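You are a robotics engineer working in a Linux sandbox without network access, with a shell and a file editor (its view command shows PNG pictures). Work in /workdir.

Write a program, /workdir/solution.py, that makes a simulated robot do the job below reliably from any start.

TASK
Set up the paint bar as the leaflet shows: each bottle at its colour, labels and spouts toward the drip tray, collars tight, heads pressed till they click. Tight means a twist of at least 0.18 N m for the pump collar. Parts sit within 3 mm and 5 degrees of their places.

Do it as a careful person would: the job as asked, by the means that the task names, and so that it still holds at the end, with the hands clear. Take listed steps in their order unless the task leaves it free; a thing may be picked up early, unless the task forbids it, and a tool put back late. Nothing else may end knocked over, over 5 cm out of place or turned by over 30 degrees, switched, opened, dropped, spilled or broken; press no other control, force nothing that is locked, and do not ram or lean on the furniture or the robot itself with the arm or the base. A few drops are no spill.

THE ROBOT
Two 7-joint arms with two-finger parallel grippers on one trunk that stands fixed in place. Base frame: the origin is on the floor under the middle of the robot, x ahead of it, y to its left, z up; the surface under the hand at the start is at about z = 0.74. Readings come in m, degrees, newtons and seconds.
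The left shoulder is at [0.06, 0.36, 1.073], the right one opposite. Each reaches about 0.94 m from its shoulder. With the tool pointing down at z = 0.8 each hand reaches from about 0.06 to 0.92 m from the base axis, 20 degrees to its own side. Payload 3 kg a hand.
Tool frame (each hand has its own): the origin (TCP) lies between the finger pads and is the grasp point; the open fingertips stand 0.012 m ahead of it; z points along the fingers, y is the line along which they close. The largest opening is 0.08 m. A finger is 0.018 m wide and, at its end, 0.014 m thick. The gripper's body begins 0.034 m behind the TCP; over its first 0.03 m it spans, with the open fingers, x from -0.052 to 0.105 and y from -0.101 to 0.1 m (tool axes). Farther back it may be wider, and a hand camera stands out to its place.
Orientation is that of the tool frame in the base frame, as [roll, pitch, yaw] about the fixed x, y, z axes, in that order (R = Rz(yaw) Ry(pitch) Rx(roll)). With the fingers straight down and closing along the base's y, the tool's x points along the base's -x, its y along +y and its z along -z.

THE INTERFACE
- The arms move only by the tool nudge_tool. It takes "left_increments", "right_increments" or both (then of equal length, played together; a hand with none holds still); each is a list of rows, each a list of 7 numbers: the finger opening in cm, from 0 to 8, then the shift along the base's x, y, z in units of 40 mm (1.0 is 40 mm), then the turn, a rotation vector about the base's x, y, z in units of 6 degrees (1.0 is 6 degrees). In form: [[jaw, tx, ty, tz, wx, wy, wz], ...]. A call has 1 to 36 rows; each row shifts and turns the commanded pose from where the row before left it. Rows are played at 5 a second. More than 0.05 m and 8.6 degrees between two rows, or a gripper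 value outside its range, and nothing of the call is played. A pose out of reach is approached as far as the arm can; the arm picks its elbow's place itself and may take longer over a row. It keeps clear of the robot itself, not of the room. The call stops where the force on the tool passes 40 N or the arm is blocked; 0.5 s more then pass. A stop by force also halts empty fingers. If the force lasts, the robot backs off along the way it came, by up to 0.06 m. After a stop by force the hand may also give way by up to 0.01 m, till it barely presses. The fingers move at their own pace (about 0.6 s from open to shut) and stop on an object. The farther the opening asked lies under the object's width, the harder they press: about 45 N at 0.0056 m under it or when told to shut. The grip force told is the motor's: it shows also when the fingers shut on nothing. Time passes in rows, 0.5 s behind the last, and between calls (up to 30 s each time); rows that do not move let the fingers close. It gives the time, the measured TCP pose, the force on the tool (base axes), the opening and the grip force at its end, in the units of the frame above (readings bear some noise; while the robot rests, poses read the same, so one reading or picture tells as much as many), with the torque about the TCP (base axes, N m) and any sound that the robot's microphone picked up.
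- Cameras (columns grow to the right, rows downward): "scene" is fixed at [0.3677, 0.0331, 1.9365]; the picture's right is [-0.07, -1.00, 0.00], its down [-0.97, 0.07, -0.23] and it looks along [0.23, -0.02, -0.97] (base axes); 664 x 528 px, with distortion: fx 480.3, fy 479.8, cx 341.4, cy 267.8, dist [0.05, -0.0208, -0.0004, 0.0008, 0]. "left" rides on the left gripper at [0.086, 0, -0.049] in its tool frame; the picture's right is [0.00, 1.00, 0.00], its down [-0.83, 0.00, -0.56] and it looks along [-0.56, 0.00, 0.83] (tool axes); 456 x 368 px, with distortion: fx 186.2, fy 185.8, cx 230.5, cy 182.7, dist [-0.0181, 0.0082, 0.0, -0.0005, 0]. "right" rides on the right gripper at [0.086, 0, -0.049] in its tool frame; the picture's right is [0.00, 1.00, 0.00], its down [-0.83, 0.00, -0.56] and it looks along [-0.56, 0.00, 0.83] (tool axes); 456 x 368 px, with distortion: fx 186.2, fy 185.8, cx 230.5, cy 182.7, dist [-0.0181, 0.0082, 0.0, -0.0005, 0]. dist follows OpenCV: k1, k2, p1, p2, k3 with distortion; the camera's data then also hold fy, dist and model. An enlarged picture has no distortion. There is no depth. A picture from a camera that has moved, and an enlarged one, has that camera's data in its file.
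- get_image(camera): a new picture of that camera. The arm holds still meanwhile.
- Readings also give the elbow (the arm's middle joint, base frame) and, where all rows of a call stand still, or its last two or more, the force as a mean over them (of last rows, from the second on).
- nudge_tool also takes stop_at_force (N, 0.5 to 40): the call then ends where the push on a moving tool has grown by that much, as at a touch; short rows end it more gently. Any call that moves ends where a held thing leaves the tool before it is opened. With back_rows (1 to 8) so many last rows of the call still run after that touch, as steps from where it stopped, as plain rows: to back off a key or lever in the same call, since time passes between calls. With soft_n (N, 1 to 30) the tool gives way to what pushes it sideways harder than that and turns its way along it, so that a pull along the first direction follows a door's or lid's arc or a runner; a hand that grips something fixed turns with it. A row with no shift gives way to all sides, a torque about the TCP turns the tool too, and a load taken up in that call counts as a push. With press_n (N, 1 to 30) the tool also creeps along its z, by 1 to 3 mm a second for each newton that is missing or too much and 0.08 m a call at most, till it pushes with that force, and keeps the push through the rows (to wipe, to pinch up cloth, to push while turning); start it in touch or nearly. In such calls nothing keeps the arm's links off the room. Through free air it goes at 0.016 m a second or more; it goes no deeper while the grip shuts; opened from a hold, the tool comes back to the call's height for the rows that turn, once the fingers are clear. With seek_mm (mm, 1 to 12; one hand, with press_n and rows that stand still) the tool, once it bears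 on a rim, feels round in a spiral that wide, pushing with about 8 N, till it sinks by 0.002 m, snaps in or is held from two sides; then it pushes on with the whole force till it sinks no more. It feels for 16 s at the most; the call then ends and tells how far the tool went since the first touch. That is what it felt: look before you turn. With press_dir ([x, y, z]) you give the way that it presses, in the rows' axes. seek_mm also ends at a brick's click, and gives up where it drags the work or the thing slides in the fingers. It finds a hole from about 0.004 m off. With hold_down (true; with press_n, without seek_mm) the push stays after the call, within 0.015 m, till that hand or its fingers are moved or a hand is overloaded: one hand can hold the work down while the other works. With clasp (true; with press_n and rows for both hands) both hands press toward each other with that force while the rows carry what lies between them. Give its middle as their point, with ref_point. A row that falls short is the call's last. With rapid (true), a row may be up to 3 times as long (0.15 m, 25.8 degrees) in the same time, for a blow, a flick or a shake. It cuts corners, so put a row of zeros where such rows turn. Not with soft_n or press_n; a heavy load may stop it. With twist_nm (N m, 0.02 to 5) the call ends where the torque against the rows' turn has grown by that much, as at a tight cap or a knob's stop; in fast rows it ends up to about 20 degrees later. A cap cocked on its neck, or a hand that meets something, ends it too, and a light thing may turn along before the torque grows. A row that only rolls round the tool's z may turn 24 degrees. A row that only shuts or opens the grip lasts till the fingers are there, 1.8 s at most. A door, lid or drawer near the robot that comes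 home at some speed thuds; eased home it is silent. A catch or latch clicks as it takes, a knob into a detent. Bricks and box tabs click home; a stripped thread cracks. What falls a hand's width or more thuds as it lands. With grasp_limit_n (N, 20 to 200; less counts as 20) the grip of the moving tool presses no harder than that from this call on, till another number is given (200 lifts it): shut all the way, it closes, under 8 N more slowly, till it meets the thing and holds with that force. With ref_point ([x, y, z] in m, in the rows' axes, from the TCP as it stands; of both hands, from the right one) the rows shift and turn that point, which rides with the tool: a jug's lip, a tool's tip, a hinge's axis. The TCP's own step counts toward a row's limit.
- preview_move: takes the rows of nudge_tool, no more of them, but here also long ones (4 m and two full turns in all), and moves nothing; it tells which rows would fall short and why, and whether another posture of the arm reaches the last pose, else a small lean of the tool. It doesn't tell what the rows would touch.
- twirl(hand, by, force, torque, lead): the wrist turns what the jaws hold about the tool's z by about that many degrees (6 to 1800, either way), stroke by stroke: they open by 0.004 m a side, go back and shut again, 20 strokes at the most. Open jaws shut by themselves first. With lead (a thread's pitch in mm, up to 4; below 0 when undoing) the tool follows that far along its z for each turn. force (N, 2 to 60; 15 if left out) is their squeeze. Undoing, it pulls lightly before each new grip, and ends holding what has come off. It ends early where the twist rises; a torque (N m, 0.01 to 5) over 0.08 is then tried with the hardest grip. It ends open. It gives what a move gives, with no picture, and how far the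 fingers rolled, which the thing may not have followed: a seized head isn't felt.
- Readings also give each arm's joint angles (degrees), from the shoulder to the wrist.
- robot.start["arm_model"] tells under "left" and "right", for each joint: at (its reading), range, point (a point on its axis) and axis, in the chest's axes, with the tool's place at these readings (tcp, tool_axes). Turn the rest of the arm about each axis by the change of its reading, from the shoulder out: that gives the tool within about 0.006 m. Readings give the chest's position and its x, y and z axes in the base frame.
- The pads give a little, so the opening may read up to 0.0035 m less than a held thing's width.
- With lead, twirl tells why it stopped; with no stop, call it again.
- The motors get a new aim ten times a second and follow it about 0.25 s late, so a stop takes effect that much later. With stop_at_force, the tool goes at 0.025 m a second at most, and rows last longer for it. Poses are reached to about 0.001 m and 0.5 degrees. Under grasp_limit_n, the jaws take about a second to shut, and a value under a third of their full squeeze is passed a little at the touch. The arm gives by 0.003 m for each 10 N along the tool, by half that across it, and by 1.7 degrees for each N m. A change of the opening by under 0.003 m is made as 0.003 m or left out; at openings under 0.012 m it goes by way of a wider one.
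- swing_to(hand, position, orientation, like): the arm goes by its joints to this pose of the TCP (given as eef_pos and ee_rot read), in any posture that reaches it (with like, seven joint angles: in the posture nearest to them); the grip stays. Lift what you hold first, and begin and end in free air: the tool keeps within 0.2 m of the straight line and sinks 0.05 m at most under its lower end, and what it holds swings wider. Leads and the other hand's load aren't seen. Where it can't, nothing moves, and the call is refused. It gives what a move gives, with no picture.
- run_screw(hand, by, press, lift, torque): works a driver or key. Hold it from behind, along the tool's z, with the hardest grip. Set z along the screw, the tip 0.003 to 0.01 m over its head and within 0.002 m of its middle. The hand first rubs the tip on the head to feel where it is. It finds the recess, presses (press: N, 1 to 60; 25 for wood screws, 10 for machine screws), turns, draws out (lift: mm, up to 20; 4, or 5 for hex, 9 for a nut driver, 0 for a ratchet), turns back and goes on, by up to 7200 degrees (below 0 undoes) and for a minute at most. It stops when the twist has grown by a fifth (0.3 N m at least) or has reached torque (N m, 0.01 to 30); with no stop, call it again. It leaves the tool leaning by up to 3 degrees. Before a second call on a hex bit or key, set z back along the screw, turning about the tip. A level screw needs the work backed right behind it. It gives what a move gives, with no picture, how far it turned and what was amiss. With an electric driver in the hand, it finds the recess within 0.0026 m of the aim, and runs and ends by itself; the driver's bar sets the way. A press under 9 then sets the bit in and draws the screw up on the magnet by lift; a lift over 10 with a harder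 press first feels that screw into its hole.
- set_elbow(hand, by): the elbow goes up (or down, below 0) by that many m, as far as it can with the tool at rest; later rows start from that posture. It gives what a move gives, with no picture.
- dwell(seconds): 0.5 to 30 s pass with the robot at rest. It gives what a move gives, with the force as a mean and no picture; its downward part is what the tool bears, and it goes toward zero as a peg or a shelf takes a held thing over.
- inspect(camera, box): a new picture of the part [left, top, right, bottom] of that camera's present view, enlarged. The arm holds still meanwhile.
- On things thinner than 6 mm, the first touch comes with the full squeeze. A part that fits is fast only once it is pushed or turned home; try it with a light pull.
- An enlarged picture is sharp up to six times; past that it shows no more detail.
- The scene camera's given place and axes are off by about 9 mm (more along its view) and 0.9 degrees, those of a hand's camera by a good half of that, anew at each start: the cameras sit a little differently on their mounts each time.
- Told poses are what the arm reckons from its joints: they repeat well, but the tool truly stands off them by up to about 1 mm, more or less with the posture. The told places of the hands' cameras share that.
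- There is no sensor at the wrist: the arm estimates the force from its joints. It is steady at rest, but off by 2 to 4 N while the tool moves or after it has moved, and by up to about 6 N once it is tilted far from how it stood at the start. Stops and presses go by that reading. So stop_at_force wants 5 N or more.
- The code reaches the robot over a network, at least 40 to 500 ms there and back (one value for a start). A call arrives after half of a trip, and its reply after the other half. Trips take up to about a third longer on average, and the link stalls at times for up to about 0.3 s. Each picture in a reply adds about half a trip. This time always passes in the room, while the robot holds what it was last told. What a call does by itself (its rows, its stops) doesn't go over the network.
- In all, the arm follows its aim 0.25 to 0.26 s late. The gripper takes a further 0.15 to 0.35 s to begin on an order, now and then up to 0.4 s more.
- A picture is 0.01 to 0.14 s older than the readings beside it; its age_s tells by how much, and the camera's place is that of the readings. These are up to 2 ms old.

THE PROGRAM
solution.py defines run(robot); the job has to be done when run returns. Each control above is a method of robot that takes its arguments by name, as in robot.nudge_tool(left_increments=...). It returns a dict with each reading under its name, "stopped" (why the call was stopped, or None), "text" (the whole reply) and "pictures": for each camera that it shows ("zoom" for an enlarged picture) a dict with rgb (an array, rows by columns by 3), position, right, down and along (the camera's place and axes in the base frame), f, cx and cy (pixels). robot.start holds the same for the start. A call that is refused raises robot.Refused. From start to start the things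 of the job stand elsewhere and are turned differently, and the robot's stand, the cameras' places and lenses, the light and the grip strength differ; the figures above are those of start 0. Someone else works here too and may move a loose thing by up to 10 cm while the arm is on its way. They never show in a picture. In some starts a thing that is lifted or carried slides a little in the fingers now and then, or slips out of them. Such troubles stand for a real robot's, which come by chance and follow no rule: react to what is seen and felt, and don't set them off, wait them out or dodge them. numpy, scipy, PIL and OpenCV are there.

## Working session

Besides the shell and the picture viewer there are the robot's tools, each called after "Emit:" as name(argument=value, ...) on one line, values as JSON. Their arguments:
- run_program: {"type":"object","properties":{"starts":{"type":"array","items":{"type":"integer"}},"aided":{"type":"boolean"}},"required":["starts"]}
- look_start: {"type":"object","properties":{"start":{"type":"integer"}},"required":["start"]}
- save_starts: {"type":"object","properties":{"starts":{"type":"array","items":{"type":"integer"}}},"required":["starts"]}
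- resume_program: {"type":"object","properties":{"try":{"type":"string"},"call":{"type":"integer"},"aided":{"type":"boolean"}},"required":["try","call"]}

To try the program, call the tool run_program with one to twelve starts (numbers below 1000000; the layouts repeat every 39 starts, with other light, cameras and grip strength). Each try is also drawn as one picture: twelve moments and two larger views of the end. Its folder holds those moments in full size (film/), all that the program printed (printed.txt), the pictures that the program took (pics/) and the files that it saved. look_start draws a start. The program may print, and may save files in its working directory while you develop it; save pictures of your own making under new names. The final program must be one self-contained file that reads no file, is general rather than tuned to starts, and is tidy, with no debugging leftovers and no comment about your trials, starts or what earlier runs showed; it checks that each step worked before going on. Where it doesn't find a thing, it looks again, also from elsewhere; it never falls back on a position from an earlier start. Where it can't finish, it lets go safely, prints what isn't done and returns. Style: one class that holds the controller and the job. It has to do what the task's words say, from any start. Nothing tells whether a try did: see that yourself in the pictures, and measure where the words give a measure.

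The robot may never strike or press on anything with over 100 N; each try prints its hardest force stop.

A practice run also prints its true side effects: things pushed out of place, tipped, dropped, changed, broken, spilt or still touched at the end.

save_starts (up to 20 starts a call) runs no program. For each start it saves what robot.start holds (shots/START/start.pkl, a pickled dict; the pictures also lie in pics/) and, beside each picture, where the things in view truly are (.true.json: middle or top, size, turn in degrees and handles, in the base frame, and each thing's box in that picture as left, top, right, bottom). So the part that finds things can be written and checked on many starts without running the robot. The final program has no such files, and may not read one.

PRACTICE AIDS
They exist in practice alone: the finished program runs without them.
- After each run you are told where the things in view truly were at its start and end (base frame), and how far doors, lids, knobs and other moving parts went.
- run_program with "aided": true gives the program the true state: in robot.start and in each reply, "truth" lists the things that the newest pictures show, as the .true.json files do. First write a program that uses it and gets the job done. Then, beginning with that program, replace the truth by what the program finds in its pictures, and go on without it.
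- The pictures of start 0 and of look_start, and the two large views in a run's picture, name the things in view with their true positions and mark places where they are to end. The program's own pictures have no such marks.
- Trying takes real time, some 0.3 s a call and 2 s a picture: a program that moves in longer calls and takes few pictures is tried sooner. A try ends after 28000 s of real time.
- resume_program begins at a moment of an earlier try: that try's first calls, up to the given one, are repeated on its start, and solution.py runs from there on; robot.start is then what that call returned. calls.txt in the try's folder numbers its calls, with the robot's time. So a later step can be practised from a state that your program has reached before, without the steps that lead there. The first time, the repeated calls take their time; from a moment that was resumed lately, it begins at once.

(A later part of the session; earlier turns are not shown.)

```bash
            gaps += [gap_to(carry(inverse(pose @ load.pose), obstacles), SOLIDS[load.kind]) for pose in poses]
        return min(gaps, default=99.0)

    def travel(self, hand, goal, opening=None, height=None):
        """Goes up, across above all things, and down to the goal."""
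        if opening is not None:
            self.openings[hand] = opening
        start, pace = self.tool(hand), 25 if self.held(hand) else 40
        for extra in range(0, 181, 20):
            floor = (height or self.safe_height()) + extra
            up, over = (self.within_reach(hand, shift(z=max(0, floor - self.underside(hand, pose))) @ pose)
                        for pose in (start, goal))
            across = self.route(hand, up, over, pace)
            if self.room_along(hand, across[::2]) > 9:
                break
        if not self.drive(hand, self.route(hand, start, up, pace) + across + self.route(hand, over, goal, 15)):
            raise RuntimeError("the hand was stopped on its way")

    def park(self, hand):
        goal = aimed((380, 500 * HANDS[hand], TABLE + 380), 0)
        if np.linalg.norm(self.tool(hand)[:3, 3] - goal[:3, 3]) > 20:
            self.travel(hand, goal)

    def use(self, hand):
        """Gets the other hand out of the way."""
        self.park(next(other for other in HANDS if other != hand))

    # ------------------------------------------------------------------------ looking

    @staticmethod
    def told_camera(picture):
        pose = shift(*(1000 * np.array(picture["position"])))
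        pose[:3, :3] = Rotation.from_matrix(np.c_[picture["right"], picture["down"], picture["along"]]).as_matrix()
        return pose

    def camera(self, shot):
        return shot.tool @ self.mounts[shot.hand]

    def shoot(self, hand, things=(), margin=14.0):
        """A picture from where the hand is: enlarged round the things, or whole."""
        if things:
            lens = self.lenses[hand]
            size = np.array(lens["rgb"].shape[1::-1])
            points = carry(inverse(self.tool(hand) @ self.mounts[hand]),
                           np.vstack([carry(self.where(thing), surface(thing.kind)) for thing in things]))
            depth = np.maximum(points[:, 2:], 40.0)
            low, high = (np.clip((lens["cx"], lens["cy"]) + lens["f"] * bound((points[:, :2] + pad) / depth, axis=0),
                                 0, size) for bound, pad in ((np.min, -margin), (np.max, margin)))
            half = max(((high - low) / size).max(), 1 / 6) * size / 2
            middle = np.clip((low + high) / 2, half, size - half)
            reply = self.robot.inspect(camera=hand, box=np.rint(np.r_[middle - half, middle + half]).astype(int).tolist())
        else:
            reply = self.robot.get_image(camera=hand)
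        self.reading = {**self.reading, **reply}
        shot = make_shot(reply["pictures"]["zoom" if things else hand], hand, self.tool(hand), self.width(hand),
                         self.mounts[hand], self.slack[hand])
        load = self.held(hand)
        shot.load = [(load, self.where(load))] if load else []
        return shot

    def views(self, thing, shots):
        """Each shot with its camera and the solids that may hide the thing in it."""
        near = [(other, self.where(other)) for other in self.others(thing, self.leaflet)
                if np.linalg.norm(self.where(other)[:2, 3] - self.where(thing)[:2, 3]) < 280]
        return [(shot, self.camera(shot),
                 [(pose, SOLIDS[other.kind]) for other, pose in near + shot.load if other is not thing])
                for shot in shots]

    def vantages(self, hand, thing, count, slant=22, sideways=(0,), liked=None):
        """Tool poses from which the camera sees the thing well, from differing sides."""
        points = carry(self.where(thing), surface(thing.kind))
        points = points[points[:, 2] > points[:, 2].max() - 60]
        middle = (points.min(0) + points.max(0)) / 2
        radius = np.linalg.norm(points - middle, axis=1).max()
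        points = points[::len(points) // 40 + 1]
        blockers = [(inverse(self.where(other)), SOLIDS[other.kind]) for other in self.others(thing, self.leaflet)
                    if np.linalg.norm(self.where(other)[:2, 3] - middle[:2]) < 230]
        floor, sheet, options = self.safe_height() + 2, carry(self.where(self.leaflet), surface("leaflet")), []
        for heading, lean, aside in itertools.product(range(0, 360, 20), (0, 15, 30), sideways):
            ray = aimed((0, 0, 0), heading, slant + lean)[:3, 2]
            tool = aimed((0, 0, 0), heading, lean)
            tool[:3, 3] = middle - max(150, 2 * radius) * ray + aside * tool[:3, 1] - carry(tool, self.mounts[hand][:3, 3])
            tool = shift(*(-ray * max(0, floor - self.underside(hand, tool)) / -ray[2])) @ tool
            cost = float(self.strain(hand, tool)) + lean / 10
            if np.isfinite(cost) and min(room_for(tool, 80, sheet)) > 25:
                eye = (tool @ self.mounts[hand])[:3, 3]
                blocked = np.any([hidden(carry(back, points), carry(back, eye), solids) for back, solids in blockers]
                                 + [np.zeros(len(points), bool)], axis=0)
                cost += 10 * blocked.mean() + abs(self.posture(hand, tool)[2] - self.posture(hand, self.tool(hand))[2]) / 150
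                cost += 0 if liked is None else abs(wrap(heading - liked)) / 15
                options.append((cost, heading, aside, tool))
        if not options:
            raise RuntimeError(f"the {hand} camera can't get a view of the {thing.name}")
        chosen, apart = [], min(90, 300 / count)
        for number in range(count):
            chosen.append(min(options, key=lambda option: option[0] + 9 * (option[2] != sideways[number % len(sideways)])
                              + sum(8 * max(0, 1 - abs(wrap(option[1] - other[1])) / apart) for other in chosen)))
        return sorted((option[3] for option in chosen), key=lambda tool: self.posture(hand, tool)[2])

    def look_at(self, hand, thing, count, margin=14.0, **wishes):
        self.use(hand)
        shots = []
        for tool in self.vantages(hand, thing, count, **wishes):
            self.travel(hand, tool, opening=None if self.held(hand) else 80)
            shots.append(self.shoot(hand, [thing], margin))
        return shots

    def fit(self, thing, shots, radius, yaws=(0,)):
        """Looks for the thing's outline within radius of where it should be, and takes what it finds."""
        views, pose = self.views(thing, shots), self.where(thing)
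        poses, spread = [nudged(pose, (0, 0, 0, 0, 0, yaw)) for yaw in yaws], FLAT
        if thing.kind in ("barrel", "head"):
            spread = (5, 5, 3, 1, 1, 5)
        if thing.kind == "collar" and thing.base is None:
            spread = TILTED
            poses = [shift(*pose[:2, 3], TABLE + z) for z in (0, 6)]
            poses += [shift(*pose[:2, 3], TABLE + 5) @ turn(*(15 * turn(z=way)[:3, 0])) for way in range(0, 360, 45)]
        if radius:
            pose = search_edges(thing.kind, poses, views, radius)
        pose, _, share = fit_edges(thing.kind, pose, views, spread)
        if share > SEEN:
            self.set_where(thing, pose)
            thing.shots = shots
        return share > SEEN

    def measure(self, hand, thing, radius=10, **wishes):
        yaws = (0,) if thing.kind in ("barrel", "collar") else np.arange(-6, 7, 1.5)
        return self.fit(thing, self.look_at(hand, thing, 2, **wishes), radius, yaws)

    def locate(self, hand, thing):
        """Measures the thing from close by, looking over the whole table again if it isn't there."""
        for _ in range(2):
            if self.measure(hand, thing):
                return
            self.survey()
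        if not self.measure(hand, thing, 16, slant=32):
            raise RuntimeError(f"the {thing.name} can't be found")

    def still_there(self, thing, shot):
        """Whether one more picture shows the thing where it was measured; if so it adds to the measure."""
        before = self.where(thing)
        pose, _, share = fit_edges(thing.kind, before, self.views(thing, [shot]), (3, 3, 0.5, 0.5, 0.5, 3), (8, 6, 4, 3, 2))
        return share > SEEN and np.linalg.norm(difference(pose, before)[:3]) < 2 and self.fit(thing, thing.shots + [shot], 0)

    def survey(self, refine=True):
        """Looks over the whole table with both cameras and finds all that lies loose on it."""
        shots = []
        for hand, side in HANDS.items():
            if self.held(hand) is None:
                self.use(hand)
                for x, y, heading in ((470, 420, 0), (470, 100, 0), (700, 100, 80), (700, 440, -80)):
                    self.travel(hand, aimed((x, side * y, TABLE + 370), side * heading), opening=80)
                    shots.append(self.shoot(hand))
                self.park(hand)
        for shot in shots:
            shot.shares = colour_shares(shot, self.camera(shot))
        loose = [thing for thing in self.things if thing.base is None]
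        for kind, paint in dict.fromkeys((thing.kind, thing.paint) for thing in loose):
            self.spot([thing for thing in loose if (thing.kind, thing.paint) == (kind, paint)], shots)
        if refine:
            self.refine(shots)
        return shots

    def spot(self, things, shots):
        """Puts things of one sort at the best matches of their colours."""
        kind = things[0].kind
        yaws = {"bottle": (0,), "collar": (0,), "tray": range(0, 180, 4), "grate": range(0, 180, 4)}.get(kind, range(0, 360, 6))
        score, places, best_yaws = find_pattern(colour_pattern(kind, things[0].paint), shots, list(map(self.camera, shots)),
                                                ((280, 1020), (-640, 680)), yaws)
        for thing in things:
            peak = np.unravel_index(score.argmax(), score.shape)
            if score[peak] < 0.35:
                raise RuntimeError(f"the {thing.name} is nowhere to be seen")
            thing.pose = shift(*places[peak], TABLE) @ turn(z=best_yaws[peak])
            score[np.linalg.norm(places - places[peak], axis=2) < 32] = -1

    def refine(self, shots):
        for thing in self.things:
            if thing.base is None and thing.kind != "collar":
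                yaws = range(0, 90, 6) if thing.kind == "bottle" else np.arange(-6, 7, 1.5)
                self.fit(thing, shots, 70 if thing is self.leaflet else 16, yaws)

    def calibrate(self, hand):
        """Finds how the camera sits on the hand, from views of the stand from many sides."""
        shots = self.look_at(hand, self.stand, 6, margin=25, sideways=(-60, 60))
        views, pose = self.views(self.stand, shots), self.where(self.stand)
        pose[2, 3] = TABLE
        pose = search_edges("stand", [nudged(pose, (0, 0, 0, 0, 0, yaw)) for yaw in np.arange(-6, 7, 1.5)], views, 16)
        pose, correction, share = fit_edges("stand", pose, views, (20, 20, 0.01, 0.01, 0.01, 5),
                                            (16, 14, 12, 10, 8, 6, 5, 4, 3, 2, 2), [6, 6, 6, 0.7, 0.7, 0.7])
        if share < 0.65:
            raise RuntimeError("the stand isn't where it was seen")
        self.stand.pose, self.mounts[hand], self.slack[hand] = pose, self.mounts[hand] @ correction, 1.5
        return shots

    def read_strips(self, shots):
        """Which pocket bears which colour."""
        evidence = np.zeros((3, 3))
        for shot in shots:
            shares = colour_shares(shot, self.camera(shot))
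            for column, x in enumerate(POCKETS):
                points = carry(inverse(self.camera(shot)) @ self.where(self.stand), line((x - 18, 3, 42), (x + 18, 3, 42), 9)[0])
                evidence[:, column] += [sample(shares[paint], project(shot, points)[None]).mean() for paint in PAINTS]
        order = max(itertools.permutations(range(3)), key=lambda order: evidence[range(3), order].sum())
        if evidence[range(3), order].min() < 1:
            raise RuntimeError("the colours on the stand can't be read")
        self.pockets = {paint: POCKETS[column] for paint, column in zip(PAINTS, order)}

    def label_turn(self, bottle, shots):
        """By how much the bottle's frame must be turned for its front to be the label; None if not seen yet."""
        area = np.array(list(itertools.product(np.linspace(-13, 13, 7), [-24.3], np.linspace(49, 69, 6))))
        paleness = {}
        for quarter in range(0, 360, 90):
            face = self.where(bottle) @ turn(z=quarter)
            points, pale = carry(face, area), []
            for shot, camera, blockers in self.views(bottle, shots):
                if unit(camera[:3, 3] - points.mean(0)) @ face[:3, 1] < -0.25:
                    pixels = project(shot, carry(inverse(camera), points))[None]
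                    seen = sample(shot.free, pixels)[0] > 0.99
                    for place, solids in blockers:
                        seen &= ~hidden(carry(inverse(place), points), carry(inverse(place), camera[:3, 3]), solids, -2)
                    colours = sample(shot.image, pixels)[0][seen]
                    pale += list(colours.min(1) > 0.68 * colours.max(1))
            if len(pale) > 20:
                paleness[quarter] = np.mean(pale)
        labels = [quarter for quarter, share in paleness.items() if share > 0.4]
        if len(labels) == 1:
            return labels[0]
        unseen = [quarter for quarter in range(0, 360, 90) if quarter not in paleness]
        return unseen[0] if len(unseen) == 1 and not labels else None

    def find_label(self, hand, bottle):
        shots = list(bottle.shots)
        for count in (0, 3, 5):
            shots += self.look_at(hand, bottle, count, slant=40) if count else []
            quarter = self.label_turn(bottle, shots)
            if quarter is not None:
                bottle.pose = bottle.pose @ turn(z=quarter)
                return
        raise RuntimeError(f"the label of the {bottle.name} can't be made out")

    # ------------------------------------------------------------------------ planning

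    def seats(self):
        """Each part in its turn, with its seat: on what, where, turned how, and the heights above the seat
        at which the part enters and at which it first rests."""
        def seat(base, pose, turns, entry, rest=0.0):
            return SimpleNamespace(base=base, pose=pose, turns=turns, entry=entry, rest=rest)

        yield self.tray, seat(self.stand, shift(0, RECESS_Y, 10), (0, 180), 6)
        yield self.grate, seat(self.tray, shift(z=3), (0, 180), 13)
        for bottle in self.bottles:
            yield bottle, seat(self.stand, shift(self.pockets[bottle.paint], POCKET_Y, 12), (0,), 30)
        for bottle, barrel in zip(self.bottles, self.barrels):
            yield barrel, seat(bottle, shift(z=112), ALL_ROUND, 85)
        for barrel, collar in zip(self.barrels, self.collars):
            yield collar, seat(barrel, shift(z=-12), ALL_ROUND, 52, 7.5)
        for barrel, head in zip(self.barrels, self.heads):
            yield head, seat(barrel, shift(z=26), (0,), 14, 10.5)

    def goal(self, seat, yaw=0.0):
        """Where a part is to end: upright, and turned like the stand (the grate like its tray)."""
        if seat.base is None:
            return seat.pose
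        like = self.tray if seat.base is self.tray else self.stand
        return shift(*(self.where(seat.base) @ seat.pose)[:3, 3]) @ turn(z=yaw_of(self.where(like)) + yaw)

    def plan(self, thing, seat, hands=HANDS, grips=None):
        """The hand, grip and final turn with which the thing is best taken and put on its seat, or None."""
        grips, start = grips or make_grips(GRIPS[thing.kind]), self.where(thing)
        holds = np.array([grip.pose for grip in grips])
        goals = np.array([shift(z=seat.rest) @ self.goal(seat, yaw) for yaw in seat.turns])
        picks, places = start @ holds, goals[None] @ holds[:, None]
        options = []
        for hand in hands:
            costs = np.maximum(self.strain(hand, picks), self.strain(hand, shift(z=self.lift_for(thing)) @ picks))[:, None]
            costs = costs + np.maximum(self.strain(hand, places), self.strain(hand, shift(z=seat.entry - seat.rest + 20) @ places))
            costs += np.abs(self.posture(hand, picks)[2][:, None] - self.posture(hand, places)[2]) / 200
            costs += np.array([grip.cost for grip in grips])[:, None]
            options += [(costs[index], hand, index) for index in zip(*np.nonzero(np.isfinite(costs)))]
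        obstacles, best, weighed = self.obstacles(thing), None, 0

        @functools.lru_cache(None)
        def crowding(number, place=None):
            tool = picks[number] if place is None else places[number, place]
            body, fingers = np.min([room_for(shift(z=z) @ tool, grips[number].opening, obstacles) for z in (0, 30)], axis=0)
            return (max(0, 22 - body) / 7) ** 2 + (max(0, 5 - fingers) / 3) ** 2 if body > 4 and fingers > 0.5 else np.inf

        for cost, hand, (number, place) in sorted(options):
            if best and (cost > best.cost or weighed > 12):
                break
            if np.isfinite(crowding(number)) and np.isfinite(crowding(number, place)):
                cost, weighed = cost + crowding(number) + crowding(number, place), weighed + 1
                if best is None or cost < best.cost:
                    best = SimpleNamespace(cost=cost, hand=hand, grip=grips[number], yaw=seat.turns[place])
        return best

    @staticmethod
    def lift_for(thing):
        return 100 if thing.kind == "barrel" else 30

    def trouble_at(self, place):
        """How awkward the whole job would be with the stand at that place."""
        kept = [(thing.base, thing.pose) for thing in self.things]
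        self.stand.pose, total = place, 0.0
        for thing, seat in self.seats():
            plan = self.plan(thing, seat)
            total += plan.cost if plan else 60
            thing.base, thing.pose = seat.base, seat.pose
        for thing, (base, pose) in zip(self.things, kept):
            thing.base, thing.pose = base, pose
        return total

    def stand_places(self):
        """Free places for the stand that both arms reach, the likeliest first."""
        start, obstacles = self.where(self.stand), self.obstacles(self.stand)
        obstacles = np.unique(np.rint(obstacles[:, :2] / 6) * 6, axis=0)
        tools = np.array([aimed((x, POCKET_Y, 190), 0) for x in POCKETS])
        ranked = []
        for x, y, yaw in itertools.product(range(440, 781, 20), range(-200, 201, 20), range(-90, 91, 15)):
            place = shift(x, y, TABLE) @ turn(z=yaw_of(start) + yaw)
            reach = max(self.posture(hand, place @ tools)[0].max() for hand in HANDS)
            if reach < 700:
                gap = np.maximum(np.abs((obstacles - (x, y)) @ place[:2, :2]) - (118, 70), 0)
                gap = np.sqrt((gap ** 2).sum(1).min())
                if gap > 12:
                    effort = np.linalg.norm(place[:2, 3] - start[:2, 3]) / 60 + abs(yaw) / 25
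                    ranked.append((effort + (max(0, reach - 650) / 12) ** 2 + (max(0, 60 - gap) / 12) ** 2, effort, place))
        chosen = []
        for _, effort, place in sorted(ranked, key=lambda item: item[0]):
            if len(chosen) < 5 and all(np.abs(difference(place, other) / (45, 45, 1, 1, 1, 25)).max() > 1 for _, other in chosen):
                chosen.append((effort, place))
        return chosen

    # ------------------------------------------------------------------------ taking and putting

    def take(self, thing, plan):
        hand, grip = plan.hand, plan.grip
        top = carry(self.where(thing), surface(thing.kind))[:, 2].max()
        clear = top - (self.where(thing) @ grip.pose)[2, 3] + 18
        self.travel(hand, shift(z=clear + 25) @ self.where(thing) @ grip.pose, opening=grip.opening)
        if not self.still_there(thing, self.shoot(hand, [thing], 8)):
            raise RuntimeError(f"the {thing.name} has moved")
        target = self.where(thing) @ grip.pose
        self.settle(hand, shift(z=clear) @ target)
        if self.lower(hand, target, 5) > 2:
            raise RuntimeError(f"the fingers met something above the {thing.name}")
        self.settle(hand, target)
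        self.set_jaws(hand, 0)
        if not max(grip.width - 4, 0.8) < self.width(hand) < grip.width + 2.5:
            raise RuntimeError(f"the fingers missed the {thing.name}")
        self.rebase(thing, hand)

    def check_hold(self, hand, thing, shot):
        """Measures how the thing lies between the fingers."""
        views, axes = self.views(thing, [shot]), self.tool(hand)[:3, :3]
        pose, _, share = fit_edges(thing.kind, self.where(thing), views, (0.7, 0.5, 0.4, 0.7, 1, 0.7), axes=axes)
        if share < SEEN:
            raise RuntimeError(f"the {thing.name} has shifted in the fingers")
        self.set_where(thing, pose)

    def put(self, thing, seat, plan):
        """Carries the thing over its seat, looks at both, and lowers it until it rests."""
        hand = plan.hand

        def tool_for(height):
            return shift(z=height) @ self.goal(seat, plan.yaw) @ inverse(thing.pose)

        for _ in range(4):
            self.travel(hand, tool_for(seat.entry + 20))
            self.check_hold(hand, thing, self.shoot(hand, [thing], 8))
            if not self.still_there(seat.base, self.shoot(hand, [seat.base], 8)):
                self.locate(hand, seat.base)
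                continue
            self.settle(hand, tool_for(seat.entry + 4))
            if self.lower(hand, tool_for(seat.rest + 3)) < 1.5 and self.lower(hand, tool_for(seat.rest - 1), 1.5) < 3:
                return
            self.move(hand, tool_for(seat.entry + 20), 8)
        raise RuntimeError(f"the {thing.name} doesn't go into its place")

    def release(self, hand, opening, base=None):
        thing = self.held(hand)
        if thing:
            self.rebase(thing, base)
        self.set_jaws(hand, opening)
        self.rise(hand, 50)

    def twist(self, hand):
        return self.reading[hand + "_ft_torque"][2]

    def tighten(self, hand, collar):
        """Screws the collar down stroke by stroke until it resists firmly."""
        centre = self.where(collar.base)[:3, 3] + 11 * UP
        middle = self.posture(hand, aimed(centre, 0))[1]
        for stroke in range(6):
            self.set_jaws(hand, 44)
            start = aimed(centre + (2.5 if stroke == 0 else 0) * UP, middle + 144)
            self.move(hand, start, 5)
            self.settle(hand, start)
            idle = self.twist(hand)
            self.set_jaws(hand, 0)
            if abs(self.width(hand) - 34) > 3:
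                raise RuntimeError("the collar isn't between the fingers")
            pace, turned = 8 if stroke < 2 else 3, 0.0
            while turned < 280:
                poses = [shift(z=-PITCH * angle / 360) @ start @ turn(z=angle) for angle in np.arange(turned + pace, 288.1, pace)]
                if self.drive(hand, poses, twist_nm=0.2):
                    break
                for _ in range(8):
                    if self.twist(hand) - idle > 0.32:
                        self.drive(hand, [self.tool(hand) @ turn(z=-3)])
                        return
                    if self.twist(hand) - idle < 0.1:
                        break
                    self.drive(hand, [self.tool(hand) @ turn(z=1.5)], rest=2)
                turned = max(turned + pace, 144 - self.posture(hand, self.tool(hand))[2])
        raise RuntimeError("the collar doesn't get tight")

    def press(self, hand):
        """Presses straight down until a click is heard."""
        for _ in range(14):
            going = self.drive(hand, [shift(z=-2) @ self.tool(hand)])
            if "snap" in self.reading["text"] or "click" in self.reading["text"]:
                return
            if not going or self.reading[hand + "_wrist_force"][2] > 37:
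                break
        raise RuntimeError("the head doesn't click")

    def check_seat(self, hand, thing, seat, yaw):
        liked = yaw_of(self.where(self.stand)) + 90 if thing.kind == "bottle" else None
        self.set_where(thing, self.goal(seat, yaw))
        found = self.measure(hand, thing, 4, liked=liked, slant=35 if thing.kind == "bottle" else 26)
        miss = difference(self.where(thing), self.goal(seat, yaw))
        if not found or np.linalg.norm(miss[:2]) > 2.5 or abs(miss[2]) > 2 or (len(seat.turns) < 3 and abs(miss[5]) > 3.5):
            raise RuntimeError(f"the {thing.name} doesn't sit right")

    def install(self, thing, seat):
        plan = self.plan(thing, seat)
        hand = plan.hand if plan else min(HANDS, key=lambda hand: np.linalg.norm(self.where(thing)[:3, 3] - self.shoulders[hand]))
        self.locate(hand, seat.base)
        self.locate(hand, thing)
        if thing.kind == "bottle":
            self.find_label(hand, thing)
        plan = self.plan(thing, seat, [hand])
        if plan is None:
            raise RuntimeError(f"there is no way to take the {thing.name} to its place")
        self.take(thing, plan)
        self.rise(hand, self.lift_for(thing), 6)
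        self.put(thing, seat, plan)
        if thing.kind == "collar":
            self.rebase(thing, seat.base)
            self.tighten(hand, thing)
        if thing.kind == "head":
            self.press(hand)
        self.release(hand, plan.grip.opening, seat.base)
        self.check_seat(hand, thing, seat, plan.yaw)

    # ------------------------------------------------------------------------ the job

    def shift_stand(self, place):
        seat = SimpleNamespace(base=None, pose=place, turns=(0,), entry=0, rest=0)
        plan = self.plan(self.stand, seat)
        if plan is None:
            raise RuntimeError("the stand is out of reach")
        hand = plan.hand
        self.locate(hand, self.stand)
        self.take(self.stand, plan)
        self.rise(hand, 12, 3)
        self.travel(hand, shift(z=12) @ place @ inverse(self.stand.pose), height=TABLE + 12)
        self.lower(hand, shift(z=-1) @ place @ inverse(self.stand.pose), 2, 14)
        self.release(hand, plan.grip.opening)

    def set_up(self):
        shots = self.survey(refine=False)
        for hand in HANDS:
            close = self.calibrate(hand)
        self.read_strips(close)
        self.refine(shots)
        options = [(self.trouble_at(place) + effort + 6, place) for effort, place in self.stand_places()]
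        cost, place = min(options + [(self.trouble_at(self.stand.pose), None)], key=lambda option: option[0])
        if place is not None:
            self.shift_stand(place)
            for hand in HANDS:
                self.calibrate(hand)

    def run(self):
        try:
            self.set_up()
            for thing, seat in self.seats():
                self.install(thing, seat)
                thing.done = True
        except (RuntimeError, self.robot.Refused) as trouble:
            print("Stopped:", trouble)
            return
        for hand in HANDS:
            self.park(hand)


def run(robot):
    PaintBar(robot).run()
E
sed -i 's/^import itertools/import functools\nimport itertools/' p1_vision.py
cat > p3_dev.py <<'E'


# ======== development only ========
import time as _time, pickle as _pickle, traceback as _tb, os as _os
np.set_printoptions(suppress=True, precision=1, linewidth=220)
_OUT = open('out.txt', 'w'); _S = SimpleNamespace(truth=[], n=0, t=0, depth=0, calls=0, job=None, fits=[])
def _log(*a): print(f'{_S.calls:3d} {_S.t:5.0f} ' + ' ' * _S.depth, *a, file=_OUT, flush=True)
_OFF = dict(stand=(0,0,21),tray=(0,0,8),grate=(0,0,12.5),bottle=(0,0,56),barrel=(0,0,-22.5),collar=(0,0,8.5),head=(0,-25,14),board=(0,0,48),leaflet=(0,0,133))
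def _vs(kind, pose):
    c = carry(pose, _OFF[kind]); ts = [t for t in _S.truth if (kind in t['name'] if kind != 'stand' else t['name'].endswith('stand'))]
    if not ts: return ''
    t = min(ts, key=lambda t: np.linalg.norm(np.array(t['centre']) * 1000 - c))
    sym = dict(tray=180, grate=180, bottle=90).get(kind, 360)
    y = '' if kind in ('barrel', 'collar') else f" dyaw {(yaw_of(pose) - t['yaw'] + sym / 2) % sym - sym / 2:.1f}"
    return f"err {c - np.array(t['centre']) * 1000}{y} tilt {tilt_of(pose):.1f}/{t['tilt']}"
class _Robot:
    def __init__(s, r): s.r = r; s.start = r.start; s.Refused = r.Refused
    def __getattr__(s, name):
        def call(**k):
            _S.calls += 1; r = getattr(s.r, name)(**k); _S.t = r.get('t', _S.t)
            for t in r.get('truth') or []:
                _S.truth = [o for o in _S.truth if not (o['name'] == t['name'] and (not o['name'].startswith('pump') or np.linalg.norm(np.subtract(o['centre'], t['centre'])) < .02))] + [t]
            heard = [x for x in r['text'].split('\n') if x.startswith('heard')]
            if name == 'nudge_tool':
                h = 'left' if 'left_increments' in k else 'right'
                if r['stopped'] or heard or 'twist_nm' in k or 'stop_at_force' in k or _S.loud:
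                    _log('  .', h, len(k[h + '_increments']), np.array(r[h + '_eef_pos']) * 1000, 'F', r[h + '_wrist_force'], 'T', r[h + '_ft_torque'], 'w', r[h + '_width'], (r['stopped'] or '')[:90], heard or '')
            elif heard: _log('  .', heard)
            return r
        return call
_S.loud = False
_fit_edges = fit_edges
def fit_edges(kind, pose, views, *a, **k):
    p, m, q = _fit_edges(kind, pose, views, *a, **k); _S.n += 1
    _log(f'  fit#{_S.n} {kind} n{len(views)} q {q:.2f} at {p[:3, 3]} {yaw_of(p):.1f} step {difference(p, pose)}', _vs(kind, p), *([f'mount {difference(m, np.eye(4)).round(2).tolist()}'] if np.abs(m - np.eye(4)).max() > .01 else []))
    ims = []
    for shot, cam, bl in views[-3:]:
        im = np.clip(shot.image, 0, 255).astype(np.uint8)[..., ::-1].copy(); im[shot.free < .5] //= 2
        e = edge_samples(kind, p, shot, cam @ m, bl)
        if len(e.pixels):
            g, ok = nearest_edges(shot, e, 2)
            for u, kk in zip(e.pixels, ok & (abs(g) < np.maximum(1.2, .4 * e.scale))): cv2.circle(im, tuple((u * 8).round().astype(int).tolist()), 8, (0, 255, 0) if kk else (0, 0, 255), -1, cv2.LINE_AA, 3)
        ims.append(cv2.resize(im, (456, 368)))
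    cv2.imwrite(f'fit{_S.n:03d}.jpg', np.hstack(ims), [1, 88])
    return p, m, q
def _short(v):
    if isinstance(v, SimpleNamespace):
        if hasattr(v, 'grip'): return f'plan({v.hand} cost {v.cost:.1f} at {v.grip.pose[:3, 3]} head {heading_of(v.grip.pose):.0f} lean {180 - tilt_of(v.grip.pose):.0f} yaw {v.yaw})'
        return getattr(v, 'name', '') + str(getattr(v, 'number', ''))
    if isinstance(v, np.ndarray) and v.shape == (4, 4): return f'{v[:3, 3]}/{yaw_of(v):.0f}'
    if isinstance(v, list): return f'[{len(v)}]'
    return f'{v:.1f}' if isinstance(v, float) else str(v)
def _trace(name, loud=False):
    f = getattr(PaintBar, name)
    def g(self, *a, **k):
        _log(name, *map(_short, a)); _S.depth += 1; was = _S.loud; _S.loud = loud or was
        try: r = f(self, *a, **k)
        except RuntimeError as e:
            if not hasattr(e, 'told'): _log('!!', e); e.told = 1
            raise
        finally: _S.depth -= 1; _S.loud = was
        if r is not None and not isinstance(r, list): _log(' ->', _short(r))
        return r
    setattr(PaintBar, name, g)
for _n in 'survey calibrate install take put check_seat find_label trouble_at shift_stand recover set_aside stand_up drag_stand'.split():
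    if hasattr(PaintBar, _n): _trace(_n)
for _n in 'tighten press'.split(): _trace(_n, True)
_shoot = PaintBar.shoot
def _shoot2(self, *a, **k):
    s = _shoot(self, *a, **k); s.call = _S.calls; return s
PaintBar.shoot = _shoot2
def run(robot):
    t0 = _time.time(); job = PaintBar(_Robot(robot))
    try: job.run()
    except Exception: _log(_tb.format_exc()); raise
    finally: _log('end; real', round(_time.time() - t0), 'cpu', round(_time.process_time()))
E
cat > build.sh <<'E'
#!/bin/bash
cd /workdir; if [ "$1" = final ]; then cat dev/p1_vision.py dev/p2_job.py > solution.py; else cat dev/p1_vision.py dev/p2_job.py dev/p3_dev.py > solution.py; fi; python3 -m py_compile solution.py && wc -l solution.py
E
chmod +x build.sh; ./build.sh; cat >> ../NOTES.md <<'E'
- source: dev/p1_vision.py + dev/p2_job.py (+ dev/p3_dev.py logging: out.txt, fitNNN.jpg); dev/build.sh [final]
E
```

```text
1271 solution.py
```

Emit:
run_program(starts=[14], aided=true)

```text
start 14: the program ran to its end; ended at 761 s after 356 calls; force stops 0; side effects: none; picture: runs/013_start14/film.png
truly, at the start (base frame, m): paint bar stand middle [0.559, 0.03, 0.761], turned -66.0 degrees; square yellow paint bottle middle [0.579, 0.36, 0.796], turned 86.0 degrees; pump barrel middle [0.785, -0.17, 0.813], turned -90.0 degrees; square blue paint bottle middle [0.608, 0.455, 0.796], turned 29.0 degrees; pump barrel middle [0.785, -0.24, 0.813], turned -90.0 degrees; square green paint bottle middle [0.55, 0.277, 0.796], turned -176.0 degrees; pump barrel middle [0.785, -0.31, 0.813], turned -90.0 degrees; drip tray middle [0.8, 0.33, 0.748], turned -90.0 degrees; steel grate middle [0.7, 0.364, 0.752], turned -92.0 degrees; pump collar middle [0.489, -0.198, 0.748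], turned 130.0 degrees; pump head middle [0.68, -0.17, 0.774], turned -90.0 degrees; pump collar middle [0.594, -0.279, 0.754], turned -37.0 degrees; pump head middle [0.68, -0.24, 0.774], turned -90.0 degrees; pump collar middle [0.537, -0.379, 0.748], turned -42.0 degrees; pump head middle [0.68, -0.31, 0.774], turned -90.0 degrees; drying board middle [0.693, -0.24, 0.788], turned -90.0 degrees
truly, at the end (base frame, m): paint bar stand middle [0.558, 0.029, 0.761], turned -65.0 degrees; square yellow paint bottle middle [0.558, 0.111, 0.808], turned -66.0 degrees; pump barrel middle [0.558, 0.11, 0.841], turned -65.0 degrees; square blue paint bottle middle [0.59, 0.043, 0.808], turned -65.0 degrees; pump barrel middle [0.59, 0.043, 0.841], turned -65.0 degrees; square green paint bottle middle [0.62, -0.024, 0.808], turned -66.0 degrees; pump barrel middle [0.62, -0.024, 0.841], turned -66.0 degrees; drip tray middle [0.525, 0.014, 0.758], turned -65.0 degrees; steel grate middle [0.525, 0.014, 0.766], turned -65.0 degrees; pump collar middle [0.489, -0.198, 0.748], turned 130.0 degrees; pump head middle [0.68, -0.17, 0.774], turned -90.0 degrees; pump collar middle [0.594, -0.279, 0.754], turned -37.0 degrees; pump head middle [0.68, -0.24, 0.774], turned -90.0 degrees; pump collar middle [0.537, -0.379, 0.748], turned -42.0 degrees; pump head middle [0.68, -0.31, 0.774], turned -90.0 degrees; drying board middle [0.693, -0.24, 0.788], turned -90.0 degrees
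Stopped: the arm falls short of its goal
```

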